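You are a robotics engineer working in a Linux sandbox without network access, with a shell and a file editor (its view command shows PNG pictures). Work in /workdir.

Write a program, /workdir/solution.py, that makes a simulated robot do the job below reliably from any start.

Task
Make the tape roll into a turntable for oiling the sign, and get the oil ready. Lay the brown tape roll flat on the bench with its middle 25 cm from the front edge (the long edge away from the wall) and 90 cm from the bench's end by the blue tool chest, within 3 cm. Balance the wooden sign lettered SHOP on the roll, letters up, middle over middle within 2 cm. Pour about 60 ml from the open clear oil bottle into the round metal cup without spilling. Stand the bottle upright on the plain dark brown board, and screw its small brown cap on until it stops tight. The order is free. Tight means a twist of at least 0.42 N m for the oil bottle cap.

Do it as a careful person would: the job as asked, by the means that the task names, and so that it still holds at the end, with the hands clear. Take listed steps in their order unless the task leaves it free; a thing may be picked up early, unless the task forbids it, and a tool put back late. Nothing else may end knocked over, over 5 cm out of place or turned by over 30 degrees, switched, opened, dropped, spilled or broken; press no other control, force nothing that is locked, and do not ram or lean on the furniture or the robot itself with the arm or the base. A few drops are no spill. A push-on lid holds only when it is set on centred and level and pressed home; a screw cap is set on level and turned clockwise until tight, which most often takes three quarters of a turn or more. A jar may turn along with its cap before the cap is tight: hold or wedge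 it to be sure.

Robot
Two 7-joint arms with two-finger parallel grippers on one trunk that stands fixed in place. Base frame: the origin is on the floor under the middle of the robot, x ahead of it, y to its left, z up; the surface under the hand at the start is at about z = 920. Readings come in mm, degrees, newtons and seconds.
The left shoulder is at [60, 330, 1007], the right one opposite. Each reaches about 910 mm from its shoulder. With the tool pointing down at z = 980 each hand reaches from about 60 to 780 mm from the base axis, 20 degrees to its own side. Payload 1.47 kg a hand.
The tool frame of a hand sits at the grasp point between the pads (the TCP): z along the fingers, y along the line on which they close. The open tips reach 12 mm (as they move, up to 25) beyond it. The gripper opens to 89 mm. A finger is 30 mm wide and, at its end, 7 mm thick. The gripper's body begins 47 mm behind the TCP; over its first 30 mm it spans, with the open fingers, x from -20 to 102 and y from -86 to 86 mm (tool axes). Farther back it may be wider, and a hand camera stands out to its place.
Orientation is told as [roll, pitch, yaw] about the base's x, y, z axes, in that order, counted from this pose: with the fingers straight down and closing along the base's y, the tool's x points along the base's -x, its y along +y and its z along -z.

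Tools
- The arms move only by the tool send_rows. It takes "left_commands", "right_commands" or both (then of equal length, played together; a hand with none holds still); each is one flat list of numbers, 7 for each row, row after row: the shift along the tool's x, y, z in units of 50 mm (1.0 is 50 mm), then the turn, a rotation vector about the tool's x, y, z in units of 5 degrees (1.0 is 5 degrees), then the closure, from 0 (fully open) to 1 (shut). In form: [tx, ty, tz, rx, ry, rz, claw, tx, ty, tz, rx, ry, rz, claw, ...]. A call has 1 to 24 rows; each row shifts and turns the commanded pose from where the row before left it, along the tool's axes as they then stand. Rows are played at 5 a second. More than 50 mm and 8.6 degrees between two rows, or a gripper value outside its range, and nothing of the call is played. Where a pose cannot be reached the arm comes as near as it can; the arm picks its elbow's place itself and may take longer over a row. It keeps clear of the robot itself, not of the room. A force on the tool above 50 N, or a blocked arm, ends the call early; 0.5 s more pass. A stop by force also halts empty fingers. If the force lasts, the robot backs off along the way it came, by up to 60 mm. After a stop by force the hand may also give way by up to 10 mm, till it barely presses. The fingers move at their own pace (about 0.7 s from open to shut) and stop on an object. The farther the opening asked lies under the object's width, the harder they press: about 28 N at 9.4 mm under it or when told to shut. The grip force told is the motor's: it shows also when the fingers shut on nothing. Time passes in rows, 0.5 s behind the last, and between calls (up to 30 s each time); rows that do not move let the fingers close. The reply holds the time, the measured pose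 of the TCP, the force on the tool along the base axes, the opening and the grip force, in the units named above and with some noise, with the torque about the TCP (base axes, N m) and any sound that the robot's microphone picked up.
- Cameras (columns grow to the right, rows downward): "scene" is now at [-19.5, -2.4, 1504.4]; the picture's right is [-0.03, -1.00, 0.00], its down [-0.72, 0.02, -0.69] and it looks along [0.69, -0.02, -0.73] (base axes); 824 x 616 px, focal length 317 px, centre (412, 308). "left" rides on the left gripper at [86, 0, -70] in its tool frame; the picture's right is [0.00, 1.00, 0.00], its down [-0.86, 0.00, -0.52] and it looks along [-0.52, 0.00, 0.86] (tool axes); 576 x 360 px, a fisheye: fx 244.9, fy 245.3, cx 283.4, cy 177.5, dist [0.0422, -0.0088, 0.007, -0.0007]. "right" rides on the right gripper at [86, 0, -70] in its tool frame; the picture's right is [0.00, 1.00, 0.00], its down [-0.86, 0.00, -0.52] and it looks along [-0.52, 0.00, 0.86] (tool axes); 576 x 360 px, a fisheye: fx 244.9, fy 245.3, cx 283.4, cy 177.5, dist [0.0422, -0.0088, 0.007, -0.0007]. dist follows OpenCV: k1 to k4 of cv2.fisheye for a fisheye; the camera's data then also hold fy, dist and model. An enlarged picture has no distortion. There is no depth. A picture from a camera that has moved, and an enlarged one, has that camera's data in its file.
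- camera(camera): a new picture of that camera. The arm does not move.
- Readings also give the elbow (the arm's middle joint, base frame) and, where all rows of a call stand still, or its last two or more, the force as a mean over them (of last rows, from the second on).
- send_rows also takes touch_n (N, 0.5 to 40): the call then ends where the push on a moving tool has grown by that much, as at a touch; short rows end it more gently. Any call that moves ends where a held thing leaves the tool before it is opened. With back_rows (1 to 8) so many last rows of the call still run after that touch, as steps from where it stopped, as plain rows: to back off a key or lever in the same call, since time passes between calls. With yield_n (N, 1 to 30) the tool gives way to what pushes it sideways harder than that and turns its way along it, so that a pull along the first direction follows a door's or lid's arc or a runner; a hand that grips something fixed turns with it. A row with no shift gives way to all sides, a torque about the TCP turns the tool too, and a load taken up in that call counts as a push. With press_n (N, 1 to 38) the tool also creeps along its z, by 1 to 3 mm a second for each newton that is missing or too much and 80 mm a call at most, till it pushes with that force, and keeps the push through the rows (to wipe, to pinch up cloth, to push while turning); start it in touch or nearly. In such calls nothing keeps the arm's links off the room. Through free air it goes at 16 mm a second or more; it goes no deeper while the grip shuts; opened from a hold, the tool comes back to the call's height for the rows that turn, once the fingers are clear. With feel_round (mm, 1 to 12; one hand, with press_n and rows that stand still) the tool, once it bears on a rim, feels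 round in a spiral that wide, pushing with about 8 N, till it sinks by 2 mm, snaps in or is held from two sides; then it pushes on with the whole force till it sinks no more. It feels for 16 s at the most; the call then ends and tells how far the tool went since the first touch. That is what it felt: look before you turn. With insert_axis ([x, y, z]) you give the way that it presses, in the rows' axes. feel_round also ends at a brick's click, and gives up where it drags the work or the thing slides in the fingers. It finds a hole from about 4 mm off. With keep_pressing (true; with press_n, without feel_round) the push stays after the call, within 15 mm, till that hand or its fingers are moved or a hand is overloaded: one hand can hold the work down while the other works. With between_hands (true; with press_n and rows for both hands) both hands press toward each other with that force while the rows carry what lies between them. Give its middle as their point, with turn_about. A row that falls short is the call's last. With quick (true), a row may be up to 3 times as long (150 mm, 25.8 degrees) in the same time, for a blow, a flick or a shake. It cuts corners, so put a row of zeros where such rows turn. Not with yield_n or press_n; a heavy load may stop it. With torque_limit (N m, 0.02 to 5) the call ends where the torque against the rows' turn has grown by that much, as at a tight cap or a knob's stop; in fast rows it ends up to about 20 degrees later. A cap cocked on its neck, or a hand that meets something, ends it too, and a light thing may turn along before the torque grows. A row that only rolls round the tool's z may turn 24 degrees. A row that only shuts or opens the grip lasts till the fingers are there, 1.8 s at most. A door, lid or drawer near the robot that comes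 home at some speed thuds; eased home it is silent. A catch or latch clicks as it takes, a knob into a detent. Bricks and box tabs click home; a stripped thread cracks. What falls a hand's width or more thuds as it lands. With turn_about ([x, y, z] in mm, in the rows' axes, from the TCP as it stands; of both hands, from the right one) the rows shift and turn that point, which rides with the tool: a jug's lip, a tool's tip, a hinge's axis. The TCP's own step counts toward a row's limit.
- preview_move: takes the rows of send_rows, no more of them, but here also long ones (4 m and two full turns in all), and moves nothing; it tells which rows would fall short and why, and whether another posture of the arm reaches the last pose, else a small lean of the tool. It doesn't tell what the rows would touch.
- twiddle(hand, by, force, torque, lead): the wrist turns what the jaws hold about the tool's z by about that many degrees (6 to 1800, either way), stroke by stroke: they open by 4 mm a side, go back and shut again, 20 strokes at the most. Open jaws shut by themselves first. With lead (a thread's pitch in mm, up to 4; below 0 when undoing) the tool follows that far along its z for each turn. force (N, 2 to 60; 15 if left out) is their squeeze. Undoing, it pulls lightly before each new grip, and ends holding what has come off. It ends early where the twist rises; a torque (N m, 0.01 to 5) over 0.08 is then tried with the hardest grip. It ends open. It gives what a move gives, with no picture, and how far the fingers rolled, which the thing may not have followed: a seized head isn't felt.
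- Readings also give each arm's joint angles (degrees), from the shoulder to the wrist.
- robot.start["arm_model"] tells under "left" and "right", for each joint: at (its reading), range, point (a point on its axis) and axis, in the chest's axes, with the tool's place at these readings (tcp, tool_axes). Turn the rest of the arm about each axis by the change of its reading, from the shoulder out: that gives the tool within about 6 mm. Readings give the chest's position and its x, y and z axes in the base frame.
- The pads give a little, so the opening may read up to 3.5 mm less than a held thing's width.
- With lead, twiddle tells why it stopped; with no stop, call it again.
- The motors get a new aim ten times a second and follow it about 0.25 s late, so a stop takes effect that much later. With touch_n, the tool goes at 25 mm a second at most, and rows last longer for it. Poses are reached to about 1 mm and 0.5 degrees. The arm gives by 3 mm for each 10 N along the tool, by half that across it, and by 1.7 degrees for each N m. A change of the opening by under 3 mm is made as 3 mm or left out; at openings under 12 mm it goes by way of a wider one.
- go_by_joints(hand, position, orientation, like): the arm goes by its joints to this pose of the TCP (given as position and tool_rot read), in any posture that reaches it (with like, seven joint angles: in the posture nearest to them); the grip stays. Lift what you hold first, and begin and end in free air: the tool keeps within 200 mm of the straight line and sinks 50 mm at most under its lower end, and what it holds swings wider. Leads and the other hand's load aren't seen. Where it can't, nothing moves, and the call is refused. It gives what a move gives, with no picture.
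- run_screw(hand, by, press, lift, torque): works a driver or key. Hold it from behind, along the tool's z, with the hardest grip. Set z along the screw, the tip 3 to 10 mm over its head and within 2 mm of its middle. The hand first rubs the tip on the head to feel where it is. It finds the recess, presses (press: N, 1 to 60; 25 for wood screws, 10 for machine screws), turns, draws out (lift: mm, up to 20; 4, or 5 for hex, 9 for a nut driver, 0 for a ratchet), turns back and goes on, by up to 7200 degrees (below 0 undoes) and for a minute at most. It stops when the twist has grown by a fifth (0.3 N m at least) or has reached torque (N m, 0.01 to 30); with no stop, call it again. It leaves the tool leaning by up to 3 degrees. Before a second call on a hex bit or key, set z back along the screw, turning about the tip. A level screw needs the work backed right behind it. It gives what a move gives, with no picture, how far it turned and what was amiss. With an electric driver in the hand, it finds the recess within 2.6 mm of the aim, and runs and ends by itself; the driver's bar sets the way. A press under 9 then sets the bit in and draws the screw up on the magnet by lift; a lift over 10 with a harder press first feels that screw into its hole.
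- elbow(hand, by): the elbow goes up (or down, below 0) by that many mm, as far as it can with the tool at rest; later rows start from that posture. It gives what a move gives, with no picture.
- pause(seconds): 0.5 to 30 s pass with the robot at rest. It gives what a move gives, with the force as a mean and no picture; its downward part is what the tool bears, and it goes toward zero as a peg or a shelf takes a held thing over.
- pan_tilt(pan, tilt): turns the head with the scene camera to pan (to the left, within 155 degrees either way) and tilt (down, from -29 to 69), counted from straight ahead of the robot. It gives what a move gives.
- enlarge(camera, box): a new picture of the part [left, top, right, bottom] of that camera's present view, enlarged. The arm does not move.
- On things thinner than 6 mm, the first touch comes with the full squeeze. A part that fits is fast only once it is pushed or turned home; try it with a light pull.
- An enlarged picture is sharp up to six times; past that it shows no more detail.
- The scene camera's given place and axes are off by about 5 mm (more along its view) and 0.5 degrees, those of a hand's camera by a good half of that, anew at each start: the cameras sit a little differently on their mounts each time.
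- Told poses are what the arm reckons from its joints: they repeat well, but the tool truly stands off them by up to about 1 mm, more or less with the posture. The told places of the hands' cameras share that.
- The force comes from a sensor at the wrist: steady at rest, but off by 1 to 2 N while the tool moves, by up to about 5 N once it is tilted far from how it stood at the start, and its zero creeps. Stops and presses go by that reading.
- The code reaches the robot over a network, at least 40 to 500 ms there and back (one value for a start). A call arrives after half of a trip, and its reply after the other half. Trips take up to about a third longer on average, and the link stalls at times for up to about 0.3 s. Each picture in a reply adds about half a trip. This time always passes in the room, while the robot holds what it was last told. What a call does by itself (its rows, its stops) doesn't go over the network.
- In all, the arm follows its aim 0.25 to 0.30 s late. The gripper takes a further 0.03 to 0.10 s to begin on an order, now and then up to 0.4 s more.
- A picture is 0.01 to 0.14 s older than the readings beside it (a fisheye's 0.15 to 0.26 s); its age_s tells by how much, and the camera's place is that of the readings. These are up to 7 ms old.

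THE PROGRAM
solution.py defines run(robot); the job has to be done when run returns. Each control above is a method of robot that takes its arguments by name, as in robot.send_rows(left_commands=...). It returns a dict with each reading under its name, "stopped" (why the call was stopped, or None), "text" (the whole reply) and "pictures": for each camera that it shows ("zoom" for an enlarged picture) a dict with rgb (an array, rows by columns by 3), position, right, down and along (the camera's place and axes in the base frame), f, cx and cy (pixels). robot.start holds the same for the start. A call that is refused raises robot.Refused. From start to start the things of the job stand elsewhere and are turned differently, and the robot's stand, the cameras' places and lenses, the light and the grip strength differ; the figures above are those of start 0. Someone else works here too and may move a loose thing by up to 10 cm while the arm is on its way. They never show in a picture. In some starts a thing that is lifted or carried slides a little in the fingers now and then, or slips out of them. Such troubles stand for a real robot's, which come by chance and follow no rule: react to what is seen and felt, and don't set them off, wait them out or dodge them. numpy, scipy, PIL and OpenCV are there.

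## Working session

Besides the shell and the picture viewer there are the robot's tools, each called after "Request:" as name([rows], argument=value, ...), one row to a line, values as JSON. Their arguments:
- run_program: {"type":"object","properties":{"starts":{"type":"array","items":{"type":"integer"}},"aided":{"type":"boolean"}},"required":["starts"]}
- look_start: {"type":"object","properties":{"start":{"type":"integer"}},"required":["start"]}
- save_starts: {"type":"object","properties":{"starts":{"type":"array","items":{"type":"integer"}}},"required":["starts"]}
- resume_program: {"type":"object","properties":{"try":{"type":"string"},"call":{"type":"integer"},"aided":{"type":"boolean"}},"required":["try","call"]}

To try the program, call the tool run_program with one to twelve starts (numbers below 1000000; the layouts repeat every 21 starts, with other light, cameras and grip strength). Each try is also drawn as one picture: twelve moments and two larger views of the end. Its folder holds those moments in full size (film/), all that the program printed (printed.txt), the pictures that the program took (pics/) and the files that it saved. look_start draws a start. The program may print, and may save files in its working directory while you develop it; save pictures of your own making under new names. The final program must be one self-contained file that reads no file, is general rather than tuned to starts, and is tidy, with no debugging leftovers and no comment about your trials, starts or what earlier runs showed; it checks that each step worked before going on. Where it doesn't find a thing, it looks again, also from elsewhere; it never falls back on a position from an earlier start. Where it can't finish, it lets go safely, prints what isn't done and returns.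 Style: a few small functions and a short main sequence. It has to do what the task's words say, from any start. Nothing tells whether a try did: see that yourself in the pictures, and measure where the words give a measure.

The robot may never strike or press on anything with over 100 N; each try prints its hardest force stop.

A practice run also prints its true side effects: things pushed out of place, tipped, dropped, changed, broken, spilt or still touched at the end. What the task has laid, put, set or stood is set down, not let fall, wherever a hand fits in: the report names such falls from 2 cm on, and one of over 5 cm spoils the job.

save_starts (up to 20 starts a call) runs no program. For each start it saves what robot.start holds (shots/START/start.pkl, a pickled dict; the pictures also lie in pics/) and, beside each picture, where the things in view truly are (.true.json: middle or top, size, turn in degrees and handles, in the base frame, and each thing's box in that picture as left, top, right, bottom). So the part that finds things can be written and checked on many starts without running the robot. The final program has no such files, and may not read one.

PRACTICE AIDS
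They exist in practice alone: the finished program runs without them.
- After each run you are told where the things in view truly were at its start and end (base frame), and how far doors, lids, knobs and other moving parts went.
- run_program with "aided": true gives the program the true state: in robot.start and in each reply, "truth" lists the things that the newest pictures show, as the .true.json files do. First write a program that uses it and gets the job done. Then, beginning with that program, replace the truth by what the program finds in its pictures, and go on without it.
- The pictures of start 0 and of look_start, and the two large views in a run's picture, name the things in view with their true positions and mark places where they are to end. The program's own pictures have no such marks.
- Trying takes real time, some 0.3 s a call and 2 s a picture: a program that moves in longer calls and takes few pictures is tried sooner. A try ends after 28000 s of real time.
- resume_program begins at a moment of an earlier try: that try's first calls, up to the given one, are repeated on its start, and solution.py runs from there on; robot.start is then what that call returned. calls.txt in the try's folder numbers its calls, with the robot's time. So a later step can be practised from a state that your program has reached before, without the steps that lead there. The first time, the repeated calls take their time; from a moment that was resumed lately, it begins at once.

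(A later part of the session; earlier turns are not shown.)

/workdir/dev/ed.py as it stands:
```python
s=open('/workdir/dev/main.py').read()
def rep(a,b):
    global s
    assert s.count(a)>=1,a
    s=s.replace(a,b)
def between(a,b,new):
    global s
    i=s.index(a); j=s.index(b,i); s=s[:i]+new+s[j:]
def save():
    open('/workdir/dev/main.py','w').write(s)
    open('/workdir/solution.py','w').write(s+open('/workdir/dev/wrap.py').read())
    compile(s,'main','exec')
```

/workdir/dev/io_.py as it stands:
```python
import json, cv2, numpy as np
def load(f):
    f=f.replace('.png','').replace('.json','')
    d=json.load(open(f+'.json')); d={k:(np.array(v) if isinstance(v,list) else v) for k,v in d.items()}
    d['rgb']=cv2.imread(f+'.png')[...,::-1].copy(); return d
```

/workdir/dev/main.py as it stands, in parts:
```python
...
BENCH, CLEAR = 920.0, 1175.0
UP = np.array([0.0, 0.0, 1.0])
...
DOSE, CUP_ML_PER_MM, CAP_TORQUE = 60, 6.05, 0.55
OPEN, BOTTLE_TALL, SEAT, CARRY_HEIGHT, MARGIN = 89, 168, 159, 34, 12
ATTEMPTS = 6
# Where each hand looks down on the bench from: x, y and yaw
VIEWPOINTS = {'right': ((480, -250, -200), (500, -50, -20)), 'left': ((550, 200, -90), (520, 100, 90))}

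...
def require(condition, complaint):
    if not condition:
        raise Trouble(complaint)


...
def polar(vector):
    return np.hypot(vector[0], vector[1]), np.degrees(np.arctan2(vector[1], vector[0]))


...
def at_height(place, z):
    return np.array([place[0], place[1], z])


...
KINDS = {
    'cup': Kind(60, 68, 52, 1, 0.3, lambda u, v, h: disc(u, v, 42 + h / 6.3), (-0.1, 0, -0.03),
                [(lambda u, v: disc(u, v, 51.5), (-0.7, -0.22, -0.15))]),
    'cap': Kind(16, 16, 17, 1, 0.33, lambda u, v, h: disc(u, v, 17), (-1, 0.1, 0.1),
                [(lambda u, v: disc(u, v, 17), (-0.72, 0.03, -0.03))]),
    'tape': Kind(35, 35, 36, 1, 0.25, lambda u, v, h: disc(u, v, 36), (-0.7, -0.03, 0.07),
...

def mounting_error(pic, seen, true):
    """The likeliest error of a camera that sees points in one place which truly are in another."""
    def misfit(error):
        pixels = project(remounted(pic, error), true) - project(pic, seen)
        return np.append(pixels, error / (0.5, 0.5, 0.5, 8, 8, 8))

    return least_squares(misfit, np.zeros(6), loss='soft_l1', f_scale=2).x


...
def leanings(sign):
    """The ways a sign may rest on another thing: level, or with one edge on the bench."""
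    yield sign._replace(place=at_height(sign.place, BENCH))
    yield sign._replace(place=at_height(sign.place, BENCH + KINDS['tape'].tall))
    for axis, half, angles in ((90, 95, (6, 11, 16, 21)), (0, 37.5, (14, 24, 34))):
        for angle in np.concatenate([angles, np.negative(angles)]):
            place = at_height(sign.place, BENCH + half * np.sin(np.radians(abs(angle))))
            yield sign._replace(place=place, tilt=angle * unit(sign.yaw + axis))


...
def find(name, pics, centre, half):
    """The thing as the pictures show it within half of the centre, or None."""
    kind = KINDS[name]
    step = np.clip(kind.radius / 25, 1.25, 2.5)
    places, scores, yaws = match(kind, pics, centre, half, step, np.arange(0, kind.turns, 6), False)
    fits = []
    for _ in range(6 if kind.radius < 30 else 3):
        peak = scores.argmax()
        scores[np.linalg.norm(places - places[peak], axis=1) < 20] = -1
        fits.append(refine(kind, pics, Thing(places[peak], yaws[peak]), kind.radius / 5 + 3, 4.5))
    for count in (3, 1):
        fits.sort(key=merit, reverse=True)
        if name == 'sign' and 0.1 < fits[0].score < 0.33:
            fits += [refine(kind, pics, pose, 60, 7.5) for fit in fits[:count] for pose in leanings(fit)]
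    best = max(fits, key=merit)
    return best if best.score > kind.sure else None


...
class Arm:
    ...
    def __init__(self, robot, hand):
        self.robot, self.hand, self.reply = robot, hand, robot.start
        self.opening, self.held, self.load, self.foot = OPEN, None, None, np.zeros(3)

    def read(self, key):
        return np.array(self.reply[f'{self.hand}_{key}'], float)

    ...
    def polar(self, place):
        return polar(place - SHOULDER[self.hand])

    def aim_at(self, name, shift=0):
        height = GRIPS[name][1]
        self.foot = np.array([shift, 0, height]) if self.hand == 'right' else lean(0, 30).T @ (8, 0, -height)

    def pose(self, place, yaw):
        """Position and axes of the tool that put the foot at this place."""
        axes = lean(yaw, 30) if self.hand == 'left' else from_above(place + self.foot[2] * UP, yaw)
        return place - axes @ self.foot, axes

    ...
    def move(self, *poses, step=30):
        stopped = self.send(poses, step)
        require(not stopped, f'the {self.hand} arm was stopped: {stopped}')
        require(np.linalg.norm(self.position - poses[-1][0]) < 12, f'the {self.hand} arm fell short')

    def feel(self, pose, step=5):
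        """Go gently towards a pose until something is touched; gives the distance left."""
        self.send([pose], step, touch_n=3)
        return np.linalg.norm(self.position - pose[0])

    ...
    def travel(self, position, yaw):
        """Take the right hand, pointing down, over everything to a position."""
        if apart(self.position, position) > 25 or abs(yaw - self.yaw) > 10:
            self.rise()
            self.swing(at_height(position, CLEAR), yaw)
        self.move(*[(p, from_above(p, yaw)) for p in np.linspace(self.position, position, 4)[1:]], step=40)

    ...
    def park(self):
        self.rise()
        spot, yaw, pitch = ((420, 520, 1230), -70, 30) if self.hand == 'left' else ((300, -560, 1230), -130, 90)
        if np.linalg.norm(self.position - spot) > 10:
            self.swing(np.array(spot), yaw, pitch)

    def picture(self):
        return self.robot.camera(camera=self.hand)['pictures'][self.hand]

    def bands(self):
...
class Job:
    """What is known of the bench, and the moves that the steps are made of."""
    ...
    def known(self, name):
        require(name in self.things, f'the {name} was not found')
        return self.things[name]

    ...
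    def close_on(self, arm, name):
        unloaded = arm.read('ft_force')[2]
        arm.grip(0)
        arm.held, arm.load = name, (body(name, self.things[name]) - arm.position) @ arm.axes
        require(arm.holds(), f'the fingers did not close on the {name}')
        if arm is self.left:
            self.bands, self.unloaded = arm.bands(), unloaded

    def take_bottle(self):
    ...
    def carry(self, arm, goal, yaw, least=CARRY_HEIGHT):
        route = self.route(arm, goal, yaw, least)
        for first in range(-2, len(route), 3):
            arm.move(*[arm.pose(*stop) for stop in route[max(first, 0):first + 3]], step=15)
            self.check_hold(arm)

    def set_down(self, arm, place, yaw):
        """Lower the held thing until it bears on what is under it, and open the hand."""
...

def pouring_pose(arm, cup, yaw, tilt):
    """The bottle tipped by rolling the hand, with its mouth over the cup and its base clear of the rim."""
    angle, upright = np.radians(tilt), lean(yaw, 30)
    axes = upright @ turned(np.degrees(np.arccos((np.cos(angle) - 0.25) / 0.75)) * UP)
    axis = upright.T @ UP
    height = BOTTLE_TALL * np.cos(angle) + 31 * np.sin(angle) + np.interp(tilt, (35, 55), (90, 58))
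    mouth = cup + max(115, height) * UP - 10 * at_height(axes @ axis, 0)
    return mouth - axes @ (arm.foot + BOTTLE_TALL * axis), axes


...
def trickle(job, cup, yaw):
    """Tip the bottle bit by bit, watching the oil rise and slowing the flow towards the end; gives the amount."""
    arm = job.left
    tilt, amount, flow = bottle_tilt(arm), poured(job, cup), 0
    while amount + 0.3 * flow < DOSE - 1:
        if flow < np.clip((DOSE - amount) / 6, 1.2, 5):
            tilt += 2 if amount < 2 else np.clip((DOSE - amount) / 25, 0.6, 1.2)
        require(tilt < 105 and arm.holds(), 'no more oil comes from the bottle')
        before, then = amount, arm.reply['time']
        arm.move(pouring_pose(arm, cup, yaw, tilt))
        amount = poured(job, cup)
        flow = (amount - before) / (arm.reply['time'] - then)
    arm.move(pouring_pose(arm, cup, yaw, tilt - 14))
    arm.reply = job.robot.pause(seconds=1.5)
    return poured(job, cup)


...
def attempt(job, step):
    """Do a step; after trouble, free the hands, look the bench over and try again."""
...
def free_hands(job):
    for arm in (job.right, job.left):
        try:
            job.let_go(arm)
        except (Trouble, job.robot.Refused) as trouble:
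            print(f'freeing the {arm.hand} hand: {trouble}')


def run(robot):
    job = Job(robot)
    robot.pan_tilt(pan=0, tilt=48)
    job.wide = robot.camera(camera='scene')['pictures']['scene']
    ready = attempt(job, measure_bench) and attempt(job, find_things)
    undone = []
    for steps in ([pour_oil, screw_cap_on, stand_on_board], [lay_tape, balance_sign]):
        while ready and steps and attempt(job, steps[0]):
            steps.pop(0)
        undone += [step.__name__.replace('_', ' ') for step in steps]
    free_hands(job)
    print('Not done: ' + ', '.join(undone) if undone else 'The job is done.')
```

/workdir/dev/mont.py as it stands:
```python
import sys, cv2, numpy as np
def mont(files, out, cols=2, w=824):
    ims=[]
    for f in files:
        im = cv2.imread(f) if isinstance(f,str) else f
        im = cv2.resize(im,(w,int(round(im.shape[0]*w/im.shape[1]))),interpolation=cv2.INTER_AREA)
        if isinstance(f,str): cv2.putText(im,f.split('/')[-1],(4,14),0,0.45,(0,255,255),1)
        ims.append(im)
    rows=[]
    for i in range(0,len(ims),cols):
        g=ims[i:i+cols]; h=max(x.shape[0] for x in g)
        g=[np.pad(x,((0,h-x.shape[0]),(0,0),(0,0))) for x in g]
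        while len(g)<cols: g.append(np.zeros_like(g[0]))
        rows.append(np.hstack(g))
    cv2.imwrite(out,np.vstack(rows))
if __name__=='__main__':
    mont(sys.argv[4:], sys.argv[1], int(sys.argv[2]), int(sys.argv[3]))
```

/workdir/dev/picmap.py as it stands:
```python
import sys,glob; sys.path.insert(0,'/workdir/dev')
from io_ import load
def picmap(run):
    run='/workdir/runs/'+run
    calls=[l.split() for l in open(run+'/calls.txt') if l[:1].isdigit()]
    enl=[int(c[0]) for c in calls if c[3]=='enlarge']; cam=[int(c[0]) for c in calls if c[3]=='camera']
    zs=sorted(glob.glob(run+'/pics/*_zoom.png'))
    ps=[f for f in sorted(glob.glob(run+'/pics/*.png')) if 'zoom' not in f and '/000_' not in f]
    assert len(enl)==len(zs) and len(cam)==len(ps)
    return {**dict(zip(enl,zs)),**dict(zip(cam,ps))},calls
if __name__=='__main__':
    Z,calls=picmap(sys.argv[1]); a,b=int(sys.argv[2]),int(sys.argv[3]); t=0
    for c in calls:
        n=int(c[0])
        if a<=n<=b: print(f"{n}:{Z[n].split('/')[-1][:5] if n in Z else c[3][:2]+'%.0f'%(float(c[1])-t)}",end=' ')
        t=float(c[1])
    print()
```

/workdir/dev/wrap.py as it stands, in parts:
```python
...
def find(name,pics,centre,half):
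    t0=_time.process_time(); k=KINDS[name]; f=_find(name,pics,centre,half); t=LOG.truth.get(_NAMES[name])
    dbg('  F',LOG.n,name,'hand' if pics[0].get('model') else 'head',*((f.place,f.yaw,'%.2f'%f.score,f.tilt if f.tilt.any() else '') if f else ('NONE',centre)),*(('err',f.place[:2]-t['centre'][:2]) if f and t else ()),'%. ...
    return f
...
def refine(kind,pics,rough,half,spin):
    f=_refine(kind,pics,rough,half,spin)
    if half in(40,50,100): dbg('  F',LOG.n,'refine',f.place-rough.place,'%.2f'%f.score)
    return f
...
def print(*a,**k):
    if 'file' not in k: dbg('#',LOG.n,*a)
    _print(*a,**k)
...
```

```bash
cd /workdir/dev; python - <<'E'
from ed import *
rep("""OPEN, BOTTLE_TALL, SEAT, CARRY_HEIGHT, MARGIN = 89, 168, 159, 34, 12
ATTEMPTS = 6
""","""OPEN, BOTTLE_TALL, SEAT, CARRY_HEIGHT, MARGIN = 89, 168, 159, 34, 12
SIGN_LEVELS = (BENCH, BENCH + 35)
ATTEMPTS = 6
""")
rep("""    yield sign._replace(place=at_height(sign.place, BENCH))
    yield sign._replace(place=at_height(sign.place, BENCH + KINDS['tape'].tall))
""","""    for level in SIGN_LEVELS:
        yield sign._replace(place=at_height(sign.place, level))
""")
rep('''"""The ways a sign may rest on another thing: level, or with one edge on the bench."""''',
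    '''"""The ways a sign may rest: level on the bench or the roll, or leaning with one edge on the bench."""''')
rep("""    step = np.clip(kind.radius / 25, 1.25, 2.5)
""","""    step = np.clip(kind.radius / 25, 1.25, 2.5)
    if name == 'sign':
        centre = at_height(centre, min(SIGN_LEVELS, key=lambda level: abs(level - centre[2])))
""")
rep('''def mounting_error(pic, seen, true):''','''def advanced(pic, shift):
    """The picture with its camera shifted along its view."""
    return dict(pic, position=pic['position'] + np.multiply(shift, pic['along']))


def mounting_error(pic, seen, true):''')
rep("""        self.opening, self.held, self.load, self.foot = OPEN, None, None, np.zeros(3)
""","""        self.opening, self.held, self.load, self.foot, self.camera_shift = OPEN, None, None, np.zeros(3), 0
""")
rep("""        return self.robot.camera(camera=self.hand)['pictures'][self.hand]
""","""        return advanced(self.robot.camera(camera=self.hand)['pictures'][self.hand], self.camera_shift)
""")
rep('''def pouring_pose(arm, cup, yaw, tilt):''','''def true_hand_camera(job):
    """Find how far the right hand's camera sits off along its view, from how large the tape roll looks."""
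    arm, place = job.right, job.known('tape').place
    arm.travel(place + 200 * UP, arm.polar(place)[1] - 120)
    pic = arm.picture()
    arm.park()
    tape = find('tape', [pic], place, 120)
    require(tape, 'the tape was not seen')
    scores = {shift: refine(KINDS['tape'], [advanced(pic, shift)], tape, 10, 0).score for shift in range(-14, 15, 2)}
    arm.camera_shift = max(scores, key=scores.get)


def pouring_pose(arm, cup, yaw, tilt):''')
rep("""    ready = attempt(job, measure_bench) and attempt(job, find_things)
""","""    ready = all(attempt(job, step) for step in (measure_bench, find_things, true_hand_camera))
""")
save()
E
cat >> wrap.py <<'E'
_thc=true_hand_camera
def true_hand_camera(job):
    _thc(job); print('shift',job.right.camera_shift,'head',job.head_error.round(2))
E
python -c "
from ed import *
save()"; cat show.sh
```

```text
#!/bin/bash
# show.sh run from to : compact log between call numbers
python - "$@" <<'P'
import sys,re
run,a,b=sys.argv[1],int(sys.argv[2]),int(sys.argv[3]); n=0
for l in open(f'/workdir/runs/{run}/debug.txt'):
    m=re.match(r'\s*(?:F|#|level)?\s*(\d+) ',l)
    if m: n=int(m.group(1))
    if a<=n<=b:
        l=re.sub(r'\[\s*(-?\d+\s+){6}-?\d+\] e \d+','',l) if len(sys.argv)<5 else l
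        l=l.replace("the force on the tool changed by as much as was asked; the commanded pose now lies on the row's line, as far along as the tool got",'TOUCH')
        print(re.sub(r'\s+',' ',l)[:230])
P
```

Request:
run_program(starts=[72,73,74,75,76,79], aided=true)

```text
start 72: the program ran to its end; ended at 435 s after 298 calls; force stops 0; side effects: none; picture: runs/039_start72/film.png
truly, at the start (base frame, mm): tape roll middle [401.0, -223.0, 937.0], turned -179.0 degrees; bench wing top top [820.0, 130.0, 920.0], turned -90.0 degrees; engraved shop sign middle [734.0, -154.0, 929.0], turned -90.0 degrees; finishing oil bottle middle [550.0, 252.0, 1004.0], turned 145.0 degrees; oil cup middle [409.0, 332.0, 950.0], turned -8.0 degrees; walnut blank middle [721.0, 70.0, 929.0], turned 13.0 degrees; oil bottle cap middle [450.0, -60.0, 928.0], turned -90.0 degrees
truly, at the end (base frame, mm): tape roll middle [585.0, -144.0, 937.0], turned -179.0 degrees; bench wing top top [820.0, 130.0, 920.0], turned -90.0 degrees; engraved shop sign middle [584.0, -139.0, 964.0], turned -90.0 degrees; finishing oil bottle middle [722.0, 67.0, 1022.0], turned 152.0 degrees; oil cup middle [409.0, 332.0, 950.0], turned -8.0 degrees; walnut blank middle [721.0, 70.0, 929.0], turned 13.0 degrees; rubber stamp middle [650.0, 475.0, 959.0], turned -78.0 degrees; job card middle [660.0, 620.0, 920.0], turned -97.0 degrees; sponge middle [675.0, 365.0, 936.0]
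measure_bench done 
find_things done 
shift 8 head [ 0.41 -0.37 -0.14 -7.75  7.47  5.69]
true_hand_camera done 
pour_oil done 58 ml
screw_cap_on done 
stand_on_board done 
lay_tape: the fingers did not close on the tape
lay_tape done 
balance_sign done 
The job is done.

start 73: the program ran to its end; ended at 369 s after 258 calls; force stops 0; side effects: none; picture: runs/039_start73/film.png
truly, at the start (base frame, mm): tape roll middle [403.0, -346.0, 937.0], turned 87.0 degrees; bench wing top top [770.0, 80.0, 920.0], turned -90.0 degrees; engraved shop sign middle [696.0, -497.0, 929.0], turned -90.0 degrees; finishing oil bottle middle [401.0, -19.0, 1004.0], turned 40.0 degrees; oil cup middle [467.0, 250.0, 950.0], turned -115.0 degrees; walnut blank middle [649.0, 12.0, 929.0], turned 138.0 degrees; oil bottle cap middle [400.0, -110.0, 928.0], turned -90.0 degrees; sanding block middle [635.0, 205.0, 935.0], turned -18.0 degrees
truly, at the end (base frame, mm): tape roll middle [541.0, -190.0, 937.0], turned 86.0 degrees; bench wing top top [770.0, 80.0, 920.0], turned -90.0 degrees; engraved shop sign middle [542.0, -187.0, 964.0], turned -90.0 degrees; finishing oil bottle middle [646.0, 12.0, 1022.0], turned 78.0 degrees; oil cup middle [467.0, 250.0, 950.0], turned -115.0 degrees; walnut blank middle [649.0, 12.0, 929.0], turned 138.0 degrees; rubber stamp middle [600.0, 425.0, 959.0], turned -78.0 degrees; job card middle [610.0, 570.0, 920.0], turned -97.0 degrees; sponge middle [625.0, 315.0, 936.0]
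measure_bench done 
find_things done 
shift -4 head [ 0.12  0.24  0.36 16.51 -1.01 -3.27]
true_hand_camera done 
pour_oil done 57 ml
screw_cap_on done 
stand_on_board done 
lay_tape done 
balance_sign done 
The job is done.

start 74: the program ran to its end; ended at 469 s after 245 calls; force stops 0; side effects: none; picture: runs/039_start74/film.png
truly, at the start (base frame, mm): tape roll middle [353.0, -252.0, 937.0], turned 173.0 degrees; bench wing top top [770.0, 180.0, 920.0], turned -90.0 degrees; engraved shop sign middle [708.0, -142.0, 929.0], turned -90.0 degrees; finishing oil bottle middle [374.0, 188.0, 1004.0], turned 46.0 degrees; oil cup middle [395.0, 363.0, 950.0], turned -120.0 degrees; walnut blank middle [674.0, 131.0, 929.0], turned -88.0 degrees; oil bottle cap middle [400.0, -10.0, 928.0], turned -90.0 degrees
truly, at the end (base frame, mm): tape roll middle [535.0, -93.0, 937.0], turned 173.0 degrees; bench wing top top [770.0, 180.0, 920.0], turned -90.0 degrees; engraved shop sign middle [534.0, -92.0, 964.0], turned -90.0 degrees; finishing oil bottle middle [675.0, 128.0, 1022.0], turned 87.0 degrees; oil cup middle [395.0, 363.0, 950.0], turned -120.0 degrees; walnut blank middle [674.0, 131.0, 929.0], turned -88.0 degrees; rubber stamp middle [600.0, 525.0, 959.0], turned -78.0 degrees; sponge middle [625.0, 415.0, 936.0]; job card middle [610.0, 670.0, 920.0], turned -97.0 degrees; bench brush middle [735.0, 440.0, 959.0], turned -88.0 degrees; sanding block middle [635.0, 305.0, 935.0], turned -18.0 degrees
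measure_bench done 
find_things done 
shift 2 head [-0.45 -0.26 -0.65  1.86  1.88 13.96]
true_hand_camera done 
pour_oil done 59 ml
screw_cap_on done 
stand_on_board done 
lay_tape done 
balance_sign done 
The job is done.

start 75: the program ran to its end; ended at 364 s after 261 calls; force stops 0; side effects: none; picture: runs/039_start75/film.png
truly, at the start (base frame, mm): tape roll middle [421.0, -229.0, 937.0], turned -177.0 degrees; bench wing top top [770.0, 130.0, 920.0], turned -90.0 degrees; engraved shop sign middle [686.0, -299.0, 929.0], turned -90.0 degrees; finishing oil bottle middle [358.0, 49.0, 1004.0], turned 115.0 degrees; oil cup middle [536.0, 3.0, 950.0], turned 173.0 degrees; walnut blank middle [677.0, -54.0, 929.0], turned 88.0 degrees; oil bottle cap middle [400.0, -60.0, 928.0], turned -90.0 degrees
truly, at the end (base frame, mm): tape roll middle [531.0, -140.0, 937.0], turned -176.0 degrees; bench wing top top [770.0, 130.0, 920.0], turned -90.0 degrees; engraved shop sign middle [529.0, -138.0, 964.0], turned -40.0 degrees; finishing oil bottle middle [677.0, -53.0, 1022.0], turned 172.0 degrees; oil cup middle [536.0, 3.0, 950.0], turned 173.0 degrees; walnut blank middle [677.0, -54.0, 929.0], turned 88.0 degrees; rubber stamp middle [600.0, 475.0, 959.0], turned -78.0 degrees; job card middle [610.0, 620.0, 920.0], turned -97.0 degrees; sponge middle [625.0, 365.0, 936.0]; bench brush middle [735.0, 390.0, 959.0], turned -88.0 degrees
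measure_bench done 
find_things done 
shift 14 head [ 0.16  0.49  0.53 -3.4  -4.72  1.07]
true_hand_camera done 
pour_oil done 58 ml
screw_cap_on done 
stand_on_board done 
lay_tape done 
balance_sign done 
The job is done.

start 76: the program ran to its end; ended at 435 s after 286 calls; force stops 0; side effects: none; picture: runs/039_start76/film.png
truly, at the start (base frame, mm): tape roll middle [506.0, -307.0, 937.0], turned 95.0 degrees; bench wing top top [820.0, 130.0, 920.0], turned -90.0 degrees; engraved shop sign middle [692.0, -372.0, 929.0], turned -90.0 degrees; finishing oil bottle middle [573.0, -19.0, 1004.0], turned -164.0 degrees; oil cup middle [480.0, 390.0, 950.0], turned -129.0 degrees; walnut blank middle [753.0, -25.0, 929.0], turned 88.0 degrees; oil bottle cap middle [450.0, -60.0, 928.0], turned -90.0 degrees
truly, at the end (base frame, mm): tape roll middle [588.0, -138.0, 937.0], turned 95.0 degrees; bench wing top top [820.0, 130.0, 920.0], turned -90.0 degrees; engraved shop sign middle [587.0, -136.0, 964.0], turned -90.0 degrees; finishing oil bottle middle [752.0, -26.0, 1022.0], turned -146.0 degrees; oil cup middle [480.0, 390.0, 950.0], turned -129.0 degrees; walnut blank middle [753.0, -25.0, 929.0], turned 88.0 degrees; rubber stamp middle [650.0, 475.0, 959.0], turned -78.0 degrees; job card middle [660.0, 620.0, 920.0], turned -97.0 degrees; sponge middle [675.0, 365.0, 936.0]
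measure_bench done 
find_things done 
shift 4 head [ 0.22 -0.01 -0.66 -7.19 -0.09  6.15]
true_hand_camera done 
pour_oil done 60 ml
screw_cap_on done 
stand_on_board done 
lay_tape done 
balance_sign done 
The job is done.

start 79: the program ran to its end; ended at 387 s after 305 calls; force stops 0; side effects: none; picture: runs/039_start79/film.png
truly, at the start (base frame, mm): tape roll middle [370.0, -124.0, 937.0], turned -93.0 degrees; bench wing top top [720.0, 180.0, 920.0], turned -90.0 degrees; engraved shop sign middle [637.0, -71.0, 929.0], turned -90.0 degrees; finishing oil bottle middle [527.0, 44.0, 1004.0], turned -167.0 degrees; oil cup middle [324.0, 76.0, 950.0], turned 94.0 degrees; walnut blank middle [597.0, 164.0, 929.0], turned -171.0 degrees; oil bottle cap middle [350.0, -10.0, 928.0], turned -90.0 degrees; sanding block middle [585.0, 305.0, 935.0], turned -18.0 degrees; sponge middle [575.0, 415.0, 936.0]
truly, at the end (base frame, mm): tape roll middle [487.0, -91.0, 937.0], turned -93.0 degrees; bench wing top top [720.0, 180.0, 920.0], turned -90.0 degrees; engraved shop sign middle [487.0, -91.0, 964.0], turned -90.0 degrees; finishing oil bottle middle [596.0, 162.0, 1022.0], turned 168.0 degrees; oil cup middle [324.0, 76.0, 950.0], turned 94.0 degrees; walnut blank middle [597.0, 164.0, 929.0], turned -171.0 degrees; rubber stamp middle [550.0, 525.0, 959.0], turned -78.0 degrees; sponge middle [575.0, 415.0, 936.0]; job card middle [560.0, 670.0, 920.0], turned -97.0 degrees; bench brush middle [685.0, 440.0, 959.0], turned -88.0 degrees; sanding block middle [585.0, 305.0, 935.0], turned -18.0 degrees; oil bottle cap middle [596.0, 162.0, 1102.0], turned -151.0 degrees; ink pad middle [735.0, 665.0, 928.0], turned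 -90.0 degrees
measure_bench done 
find_things done 
shift 0 head [-0.38  0.44 -0.08  1.05  0.89  0.42]
true_hand_camera done 
pour_oil done 56 ml
screw_cap_on done 
stand_on_board done 
lay_tape done 
balance_sign done 
The job is done.
```

```bash
cd /workdir/dev; grep -n '^#' ../runs/039_start72/debug.txt; n=$(grep 'did not close' ../runs/039_start72/debug.txt | awk '{print $2}'); ./show.sh 039_start72 $((n-12)) $((n+6)); grep level ../runs/039_start79/debug.txt | awk '{printf "%s ", $3}'; for s in 72 73 74 75 76 79; do echo; grep -h '^goal' ../runs/039_start$s/debug.txt; grep '  F ' ../runs/039_start$s/debug.txt | grep -E 'hand' | grep -E 'sign|tape' | tail -8| awk '{printf "%s:%s ", $3, $(NF-4)}'; done
```

```text
6:# 8 measure_bench done 
45:# 26 find_things done 
51:# 31 shift 8 head [ 0.4 -0.4 -0.1 -7.8  7.5  5.7]
52:# 31 true_hand_camera done 
172:# 120 pour_oil done 58 ml
272:# 191 screw_cap_on done 
313:# 215 stand_on_board done 
331:# 231 lay_tape: the fingers did not close on the tape
378:# 270 lay_tape done 
409:# 294 balance_sign done 
414:# 298 The job is done.
 F 219 tape head [ 400.2 -219.8 920. ] -4.5 0.49 err [-0.8 3.2] 0.2s 
 F 220 sign head [ 735. -151.5 920. ] 270.0 0.60 err [1. 2.5] 1.5s 
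 221 send r 326.3 [299.3 -559.6 1230.4] [0.0 -0.1 -130.1] [0.0 -0.1 -0.2] 88.8 
 222 go_b r 328.5 [400.7 -219.7 1175.2] [0.0 -0.1 -130.1] [-0.1 -0.1 -0.4] 88.8 
 223 send r 330.3 [399.9 -219.8 1030.3] [0.0 -0.1 -130.1] [-0.2 0.2 0.1] 88.8 
 F 224 tape hand [ 401.1 -224.7 920. ] -4.5 0.49 err [ 0.1 -1.7] 0.2s 
 225 send r 331.8 [401.4 -223.4 1029.7] [0.0 0.0 -130.1] [-0.3 0.2 -0.3] 88.8 
 F 226 tape hand [ 400.5 -225. 920. ] -4.5 0.50 err [-0.5 -2. ] 0.2s 
 227 send r 333.3 [401.3 -223.3 1029.6] [0.0 -0.1 -129.6] [-0.4 -0.1 -0.3] 88.8 
 T tape roll [379.0, -293.0, 937.0] -179.0 0 
 228 send r 334.5 [399.8 -223.3 977.9] [0.0 -0.1 -130.1] [-0.6 -0.1 0.1] 88.8 
 229 send r 336.3 [401.0 -223.1 947.7] [0.0 0.6 -130.1] [-0.1 0.0 -0.1] 88.8 
 F 230 refine [ 7.4 -21.2 0. ] 0.11 
 231 send r 338.0 [401.0 -223.1 948.0] [0.0 0.6 -130.1] [-0.3 -0.2 -0.1] 0.0 
# 231 lay_tape: the fingers did not close on the tape 
 233 send r 341.9 [401.5 -222.8 1175.2] [0.0 0.0 -130.1] [-0.2 -0.1 0.1] 0.0 
 234 send r 343.3 [401.6 -222.9 1174.8] [0.0 -0.1 -130.1] [-0.1 0.0 -0.1] 88.8 
 235 go_b r 345.5 [300.1 -560.5 1229.9] [0.0 0.0 -130.2] [0.0 0.0 -0.3] 88.8 
 236 send l 346.3 [419.8 520.3 1230.3] [0.2 -60.0 -70.1] [-0.8 0.1 -0.6] 88.8 
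 F 237 capped bottle head [722.1 70. 938. ] -4.5 0.46 err [0.1 3. ] 6.2s 
23.43 23.67 23.51 23.43 23.48 23.48 23.57 23.48 23.41 23.31 23.35 23.31 23.22 23.38 23.40 24.14 25.11 26.18 26.90 27.50 28.74 30.10 31.27 31.73 32.20 32.61 33.02 33.23 32.45 32.42 32.49 32.48 32.29 32.51 32.45 32.52 32.50 32.36 32.44 32.45 32.45 32.45 32.36 32.47 32.42 32.31 32.44 32.48 32.43 32.29 32.36 32.53 32.53 32.51 33.35 32.68 
goal [ 584.3 -144.9  920. ] 335.02770780856423 [-0.7 -4.9]
tape:err tape:err tape:[ tape:err tape:0.50 sign:err sign:err sign:err 
goal [ 540. -190.  920.] 290.0 [5. 0.]
tape:393.6 tape:0.46 tape:0.48 tape:0.46 tape:0.46 sign:0.53 sign:0.63 sign:0.51 
goal [534.8 -92.8 920. ] 285.70420296864893 [-0.2 -2.8]
tape:[ tape:341.2 tape:err tape:err tape:0.51 sign:err sign:0.55 sign:err 
goal [ 530.3 -140.5  920. ] 280.70421596400604 [-4.7 -0.5]
tape:0.38 tape:0.40 tape:428.4 tape:0.36 tape:0.44 tape:0.41 sign:0.49 sign:err 
goal [ 586. -138.  920.] 336.0 [1. 2.]
tape:0.43 tape:0.34 tape:510.1 tape:0.48 tape:0.50 tape:err sign:0.59 sign:0.58 
goal [486. -92. 920.] 236.0 [ 1. -2.]
tape:err tape:374.9 tape:374.9 tape:0.52 tape:0.49 tape:0.51 sign:0.54 sign:0.58 
```

```bash
cd /workdir/dev; cat vol.py | head -40; cat pourdata.py | head -30; python - <<'E'
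import json,glob
d=json.load(open(glob.glob('/workdir/shots/0/pics/*scene.true.json')[0]))
for t in d['things']:
    if t['name'] in('oil cup','finishing oil bottle'): print(t)
E
```

```text
import numpy as np
def kept(tilt, prof=((2,96,149,168),(30,30,13,13))):
    z=np.arange(prof[0][0]+.25,168,.5); r=np.interp(z,*prof); t=np.radians(tilt)
    c=np.clip((prof[1][-1]-(168-z)/np.tan(t))/r,-1,1)
    return (r*r*(np.arccos(c)-c*np.sqrt(1-c*c))).sum()*.5/1000
if __name__=='__main__':
    for t in range(60,92,2): print(t, round(kept(t)), round(kept(t)/2.827+2,1))
import sys,glob,re,json,pickle; sys.path.insert(0,'/workdir/dev')
from main import *; from io_ import load
def vec(s): return np.array(s.split(),float)
out={}
for run in sorted(glob.glob('/workdir/runs/01[135-9]_*')):
    try: L=open(run+'/debug.txt').read().split('\n')
    except: continue
    calls=[l.split() for l in open(run+'/calls.txt') if l[:1].isdigit()]
    enl=[int(c[0]) for c in calls if c[3]=='enlarge']
    zs=sorted(glob.glob(run+'/pics/*_zoom.png'))
    if len(enl)!=len(zs): print(run,'mismatch',len(enl),len(zs)); continue
    Z=dict(zip(enl,zs)); fr=[]; pose=cup=None
    for l in L:
        m=re.match(r'\s+\d+ send l [\d.]+ \[(.*?)\] \[(.*?)\]',l)
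        if m: pose=(vec(m.group(1)),Rotation.from_euler('xyz',vec(m.group(2)),degrees=True).as_matrix()@DOWNWARD)
        m=re.match(r'\s+F (\d+) cup head \[(.*?)\]',l)
        if m: cup=vec(m.group(2)); cupn=int(m.group(1))
        m=re.match(r'\s+level (\d+) ([\d.]+)',l)
        if m:
            if not fr: c=find('cup',[load(Z[cupn])],cup,30).place
            fr.append((Z[int(m.group(1))],pose,float(m.group(2))))
        if 'pour_oil done' in l: break
    if fr: out[run[14:]]=(c,fr)
pickle.dump(out,open('/tmp/pours.pkl','wb')); print(len(out))
{'name': 'finishing oil bottle', 'centre': [692.0, -133.0, 1004.0], 'size': [62.0, 62.0, 168.0], 'yaw': 15.0, 'tilt': 0, 'foot_top_z': [920.0, 1088.0], 'box': [439, 212, 464, 273]}
{'name': 'oil cup', 'centre': [482.0, 329.0, 950.0], 'size': [104.0, 101.0, 60.0], 'yaw': 3.0, 'tilt': 0, 'foot_top_z': [920.0, 980.0], 'box': [236, 294, 287, 340]}
```

```bash
cd /workdir/dev; python - <<'E'
from ed import *
rep("while amount + 0.3 * flow < DOSE - 1:","while amount + 0.3 * flow < DOSE + 1:")
save()
E
cat main.py > ../solution.py; cat >> ../solution.py <<'E'

def weigh(job):
    arm=job.left; place,yaw=at_height(arm.place,BENCH),arm.yaw; w=[]
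    def f(): return job.robot.pause(seconds=3)['left_mean force'][2]
    for _ in range(3):
        arm.move(arm.pose(place+8*UP,yaw)); a=f()
        job.set_down(arm,place,yaw); b=f()
        arm.aim_at('bottle'); arm.feel(arm.pose(place,yaw)); job.close_on(arm,'bottle'); w.append(b-a)
    print('weight',np.round(w,3)); return np.median(w)

def run(robot):
    job = Job(robot)
    robot.pan_tilt(pan=0, tilt=48)
    job.wide = robot.camera(camera='scene')['pictures']['scene']
    all(attempt(job, step) for step in (measure_bench, find_things))
    def take(job): job.take_bottle()
    attempt(job,take); home,yaw=at_height(job.left.place,BENCH),job.left.yaw
    w0=weigh(job)
    attempt(job,pour_oil)
    job.carry(job.left,home,yaw)
    w1=weigh(job)
    print('grams',(w0-w1)/9.81*1000)
    free_hands(job)
E
```

```text
(no output)
```

Request:
run_program(starts=[72,73,76,79], aided=true)

```text
start 72: the program ran to its end; ended at 256 s after 192 calls; force stops 0; side effects: none; picture: runs/040_start72/film.png
truly, at the start (base frame, mm): tape roll middle [401.0, -223.0, 937.0], turned -179.0 degrees; bench wing top top [820.0, 130.0, 920.0], turned -90.0 degrees; engraved shop sign middle [734.0, -154.0, 929.0], turned -90.0 degrees; finishing oil bottle middle [550.0, 252.0, 1004.0], turned 145.0 degrees; oil cup middle [409.0, 332.0, 950.0], turned -8.0 degrees; walnut blank middle [721.0, 70.0, 929.0], turned 13.0 degrees; oil bottle cap middle [450.0, -60.0, 928.0], turned -90.0 degrees
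truly, at the end (base frame, mm): tape roll middle [401.0, -223.0, 937.0], turned -179.0 degrees; bench wing top top [820.0, 130.0, 920.0], turned -90.0 degrees; engraved shop sign middle [734.0, -154.0, 929.0], turned -90.0 degrees; finishing oil bottle middle [549.0, 253.0, 1004.0], turned 142.0 degrees; oil cup middle [409.0, 332.0, 950.0], turned -8.0 degrees; walnut blank middle [721.0, 70.0, 929.0], turned 13.0 degrees; rubber stamp middle [650.0, 475.0, 959.0], turned -78.0 degrees; job card middle [660.0, 620.0, 920.0], turned -97.0 degrees; sponge middle [675.0, 365.0, 936.0]
measure_bench done 
find_things done 
take done 
weight [1.67 1.74 1.64]
pour_oil done 60 ml
weight [0.9  1.05 1.36]
grams 63.20081549439347

start 73: the program ran to its end; ended at 248 s after 192 calls; force stops 0; side effects: none; picture: runs/040_start73/film.png
truly, at the start (base frame, mm): tape roll middle [403.0, -346.0, 937.0], turned 87.0 degrees; bench wing top top [770.0, 80.0, 920.0], turned -90.0 degrees; engraved shop sign middle [696.0, -497.0, 929.0], turned -90.0 degrees; finishing oil bottle middle [401.0, -19.0, 1004.0], turned 40.0 degrees; oil cup middle [467.0, 250.0, 950.0], turned -115.0 degrees; walnut blank middle [649.0, 12.0, 929.0], turned 138.0 degrees; oil bottle cap middle [400.0, -110.0, 928.0], turned -90.0 degrees; sanding block middle [635.0, 205.0, 935.0], turned -18.0 degrees
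truly, at the end (base frame, mm): tape roll middle [403.0, -346.0, 937.0], turned 87.0 degrees; bench wing top top [770.0, 80.0, 920.0], turned -90.0 degrees; engraved shop sign middle [696.0, -497.0, 929.0], turned -90.0 degrees; finishing oil bottle middle [398.0, -20.0, 1004.0], turned 42.0 degrees; oil cup middle [467.0, 250.0, 950.0], turned -115.0 degrees; walnut blank middle [649.0, 12.0, 929.0], turned 138.0 degrees; rubber stamp middle [600.0, 425.0, 959.0], turned -78.0 degrees; job card middle [610.0, 570.0, 920.0], turned -97.0 degrees; sponge middle [625.0, 315.0, 936.0]
measure_bench done 
find_things done 
take done 
weight [2.15 1.9  1.85]
pour_oil done 59 ml
weight [1.63 1.58 1.61]
grams 29.561671763506606

start 76: the program ran to its end; ended at 294 s after 217 calls; force stops 0; side effects: none; picture: runs/040_start76/film.png
truly, at the start (base frame, mm): tape roll middle [506.0, -307.0, 937.0], turned 95.0 degrees; bench wing top top [820.0, 130.0, 920.0], turned -90.0 degrees; engraved shop sign middle [692.0, -372.0, 929.0], turned -90.0 degrees; finishing oil bottle middle [573.0, -19.0, 1004.0], turned -164.0 degrees; oil cup middle [480.0, 390.0, 950.0], turned -129.0 degrees; walnut blank middle [753.0, -25.0, 929.0], turned 88.0 degrees; oil bottle cap middle [450.0, -60.0, 928.0], turned -90.0 degrees
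truly, at the end (base frame, mm): tape roll middle [506.0, -307.0, 937.0], turned 95.0 degrees; bench wing top top [820.0, 130.0, 920.0], turned -90.0 degrees; engraved shop sign middle [692.0, -372.0, 929.0], turned -90.0 degrees; finishing oil bottle middle [569.0, -22.0, 1004.0], turned -168.0 degrees; oil cup middle [480.0, 390.0, 950.0], turned -129.0 degrees; walnut blank middle [753.0, -25.0, 929.0], turned 88.0 degrees; rubber stamp middle [650.0, 475.0, 959.0], turned -78.0 degrees; job card middle [660.0, 620.0, 920.0], turned -97.0 degrees; sponge middle [675.0, 365.0, 936.0]
measure_bench done 
find_things done 
take done 
weight [1.99 1.62 1.89]
pour_oil done 61 ml
weight [1.3  0.99 1.16]
grams 74.41386340468908

start 79: the program ran to its end; ended at 242 s after 185 calls; force stops 0; side effects: none; picture: runs/040_start79/film.png
truly, at the start (base frame, mm): tape roll middle [370.0, -124.0, 937.0], turned -93.0 degrees; bench wing top top [720.0, 180.0, 920.0], turned -90.0 degrees; engraved shop sign middle [637.0, -71.0, 929.0], turned -90.0 degrees; finishing oil bottle middle [527.0, 44.0, 1004.0], turned -167.0 degrees; oil cup middle [324.0, 76.0, 950.0], turned 94.0 degrees; walnut blank middle [597.0, 164.0, 929.0], turned -171.0 degrees; oil bottle cap middle [350.0, -10.0, 928.0], turned -90.0 degrees; sanding block middle [585.0, 305.0, 935.0], turned -18.0 degrees; sponge middle [575.0, 415.0, 936.0]
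truly, at the end (base frame, mm): tape roll middle [370.0, -124.0, 937.0], turned -93.0 degrees; bench wing top top [720.0, 180.0, 920.0], turned -90.0 degrees; engraved shop sign middle [637.0, -71.0, 929.0], turned -90.0 degrees; finishing oil bottle middle [457.0, 3.0, 1004.0], turned -171.0 degrees; oil cup middle [324.0, 76.0, 950.0], turned 94.0 degrees; walnut blank middle [597.0, 164.0, 929.0], turned -171.0 degrees; rubber stamp middle [550.0, 525.0, 959.0], turned -78.0 degrees; sponge middle [575.0, 415.0, 936.0]; job card middle [560.0, 670.0, 920.0], turned -97.0 degrees; bench brush middle [685.0, 440.0, 959.0], turned -88.0 degrees; sanding block middle [585.0, 305.0, 935.0], turned -18.0 degrees; ink pad middle [735.0, 665.0, 928.0], turned -90.0 degrees
measure_bench done 
find_things done 
take done 
weight [-1.76  2.22  2.34]
pour_oil done 56 ml
weight [1.56 1.65 0.7 ]
grams 67.27828746177367
```

```bash
cd /workdir/dev; python - <<'E'
import re
from picmap import picmap
from mont import mont
out=[]
for run in ('039_start73','039_start79'):
    Z,_=picmap(run)
    ns=[int(l.split()[1]) for l in open(f'/workdir/runs/{run}/debug.txt') if l.startswith('  level')]
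    out+= [Z[ns[0]],Z[ns[len(ns)*2//3 if run[-1]=='3' else 22]],Z[ns[-1]]]
mont(out,'/tmp/m.png',3,520)
E
```

```text
(no output)
```

View /tmp/m.png

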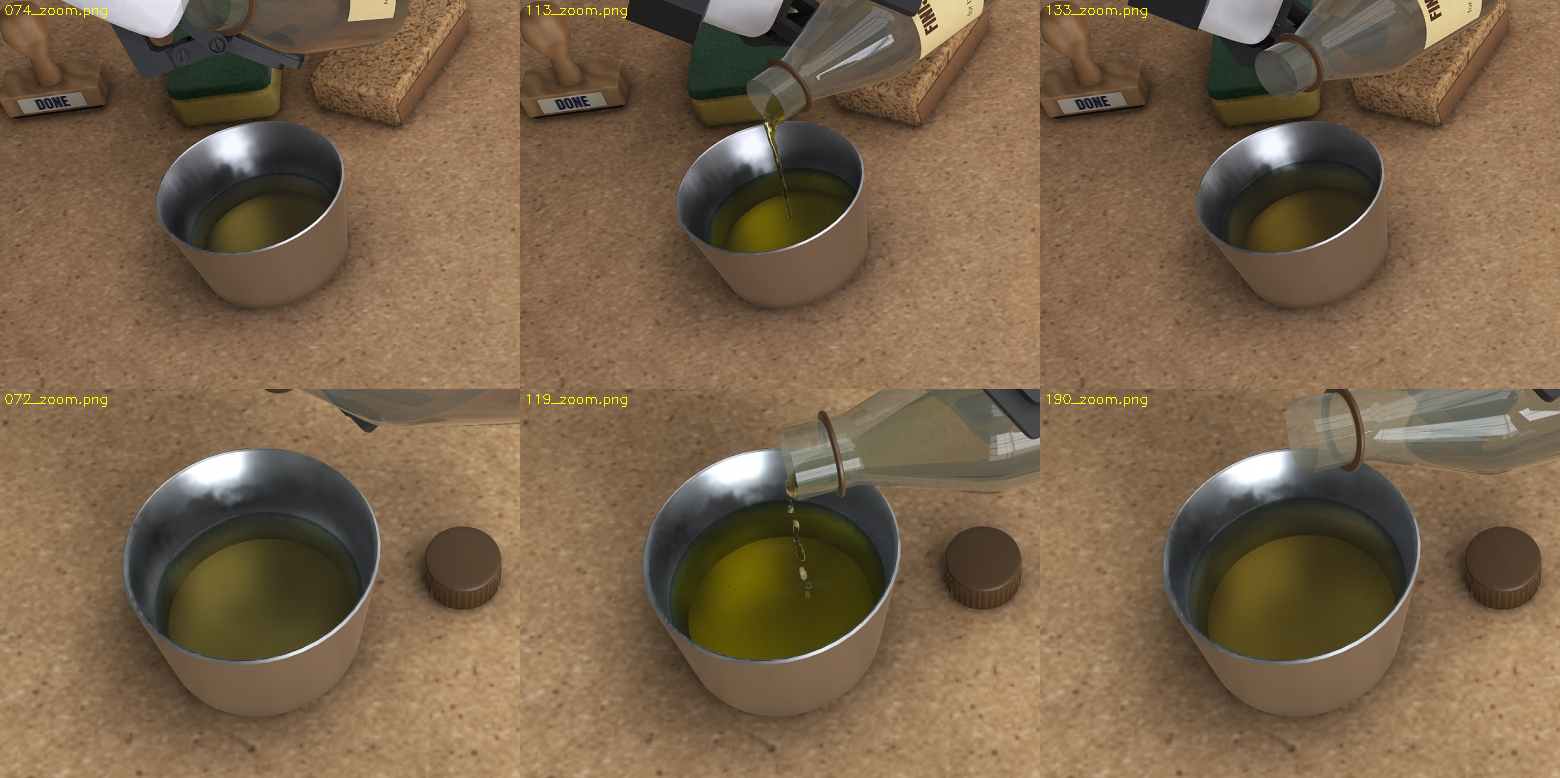

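```bash
cd /workdir/dev; awk 'length>120{print FILENAME": "FNR}' main.py; python -m pyflakes main.py 2>&1 | head; python - <<'E'
import re,ast
s=open('/workdir/dev/main.py').read(); t=ast.parse(s)
names=[n.name for n in ast.walk(t) if isinstance(n,(ast.FunctionDef,ast.ClassDef))]+[x.id for n in t.body if isinstance(n,ast.Assign) for g in n.targets for x in ast.walk(g) if isinstance(x,ast.Name)]
print('unused',[n for n in names if len(re.findall(r'\b'+n+r'\b',s))<2])
print(sorted(((n.end_lineno-n.lineno+1,n.name) for n in ast.walk(t) if isinstance(n,ast.FunctionDef)),reverse=True)[:6])
E
grep -n '#' main.py; cp main.py main_041.py; cp main.py ../solution.py
```

```text
python3.13: No module named pyflakes
unused ['run']
[(19, 'match'), (18, 'let_go'), (18, 'find'), (17, 'put_cap_on'), (17, 'pour_oil'), (17, 'pick')]
26:# Where each hand looks down on the bench from: x, y and yaw
39:# Geometry
90:# The things: outlines are distances to a shape, negative inside; tones are relative to the bench
114:# top: height of the face that is matched; turns: after how many degrees it looks the same;
115:# sure: the least score that counts as seen; marks: what is drawn on that face
135:# Opening before the grip, height of the grasp point, and the width that the fingers then feel
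138:# The left hand's way to the bottle: how far behind and above its grasp
169:# Seeing: a picture is turned into a top view, and a drawing of the thing is matched to it
509:    # Looking
606:    # Choosing where there is room
674:    # Handling
784:# The steps
```

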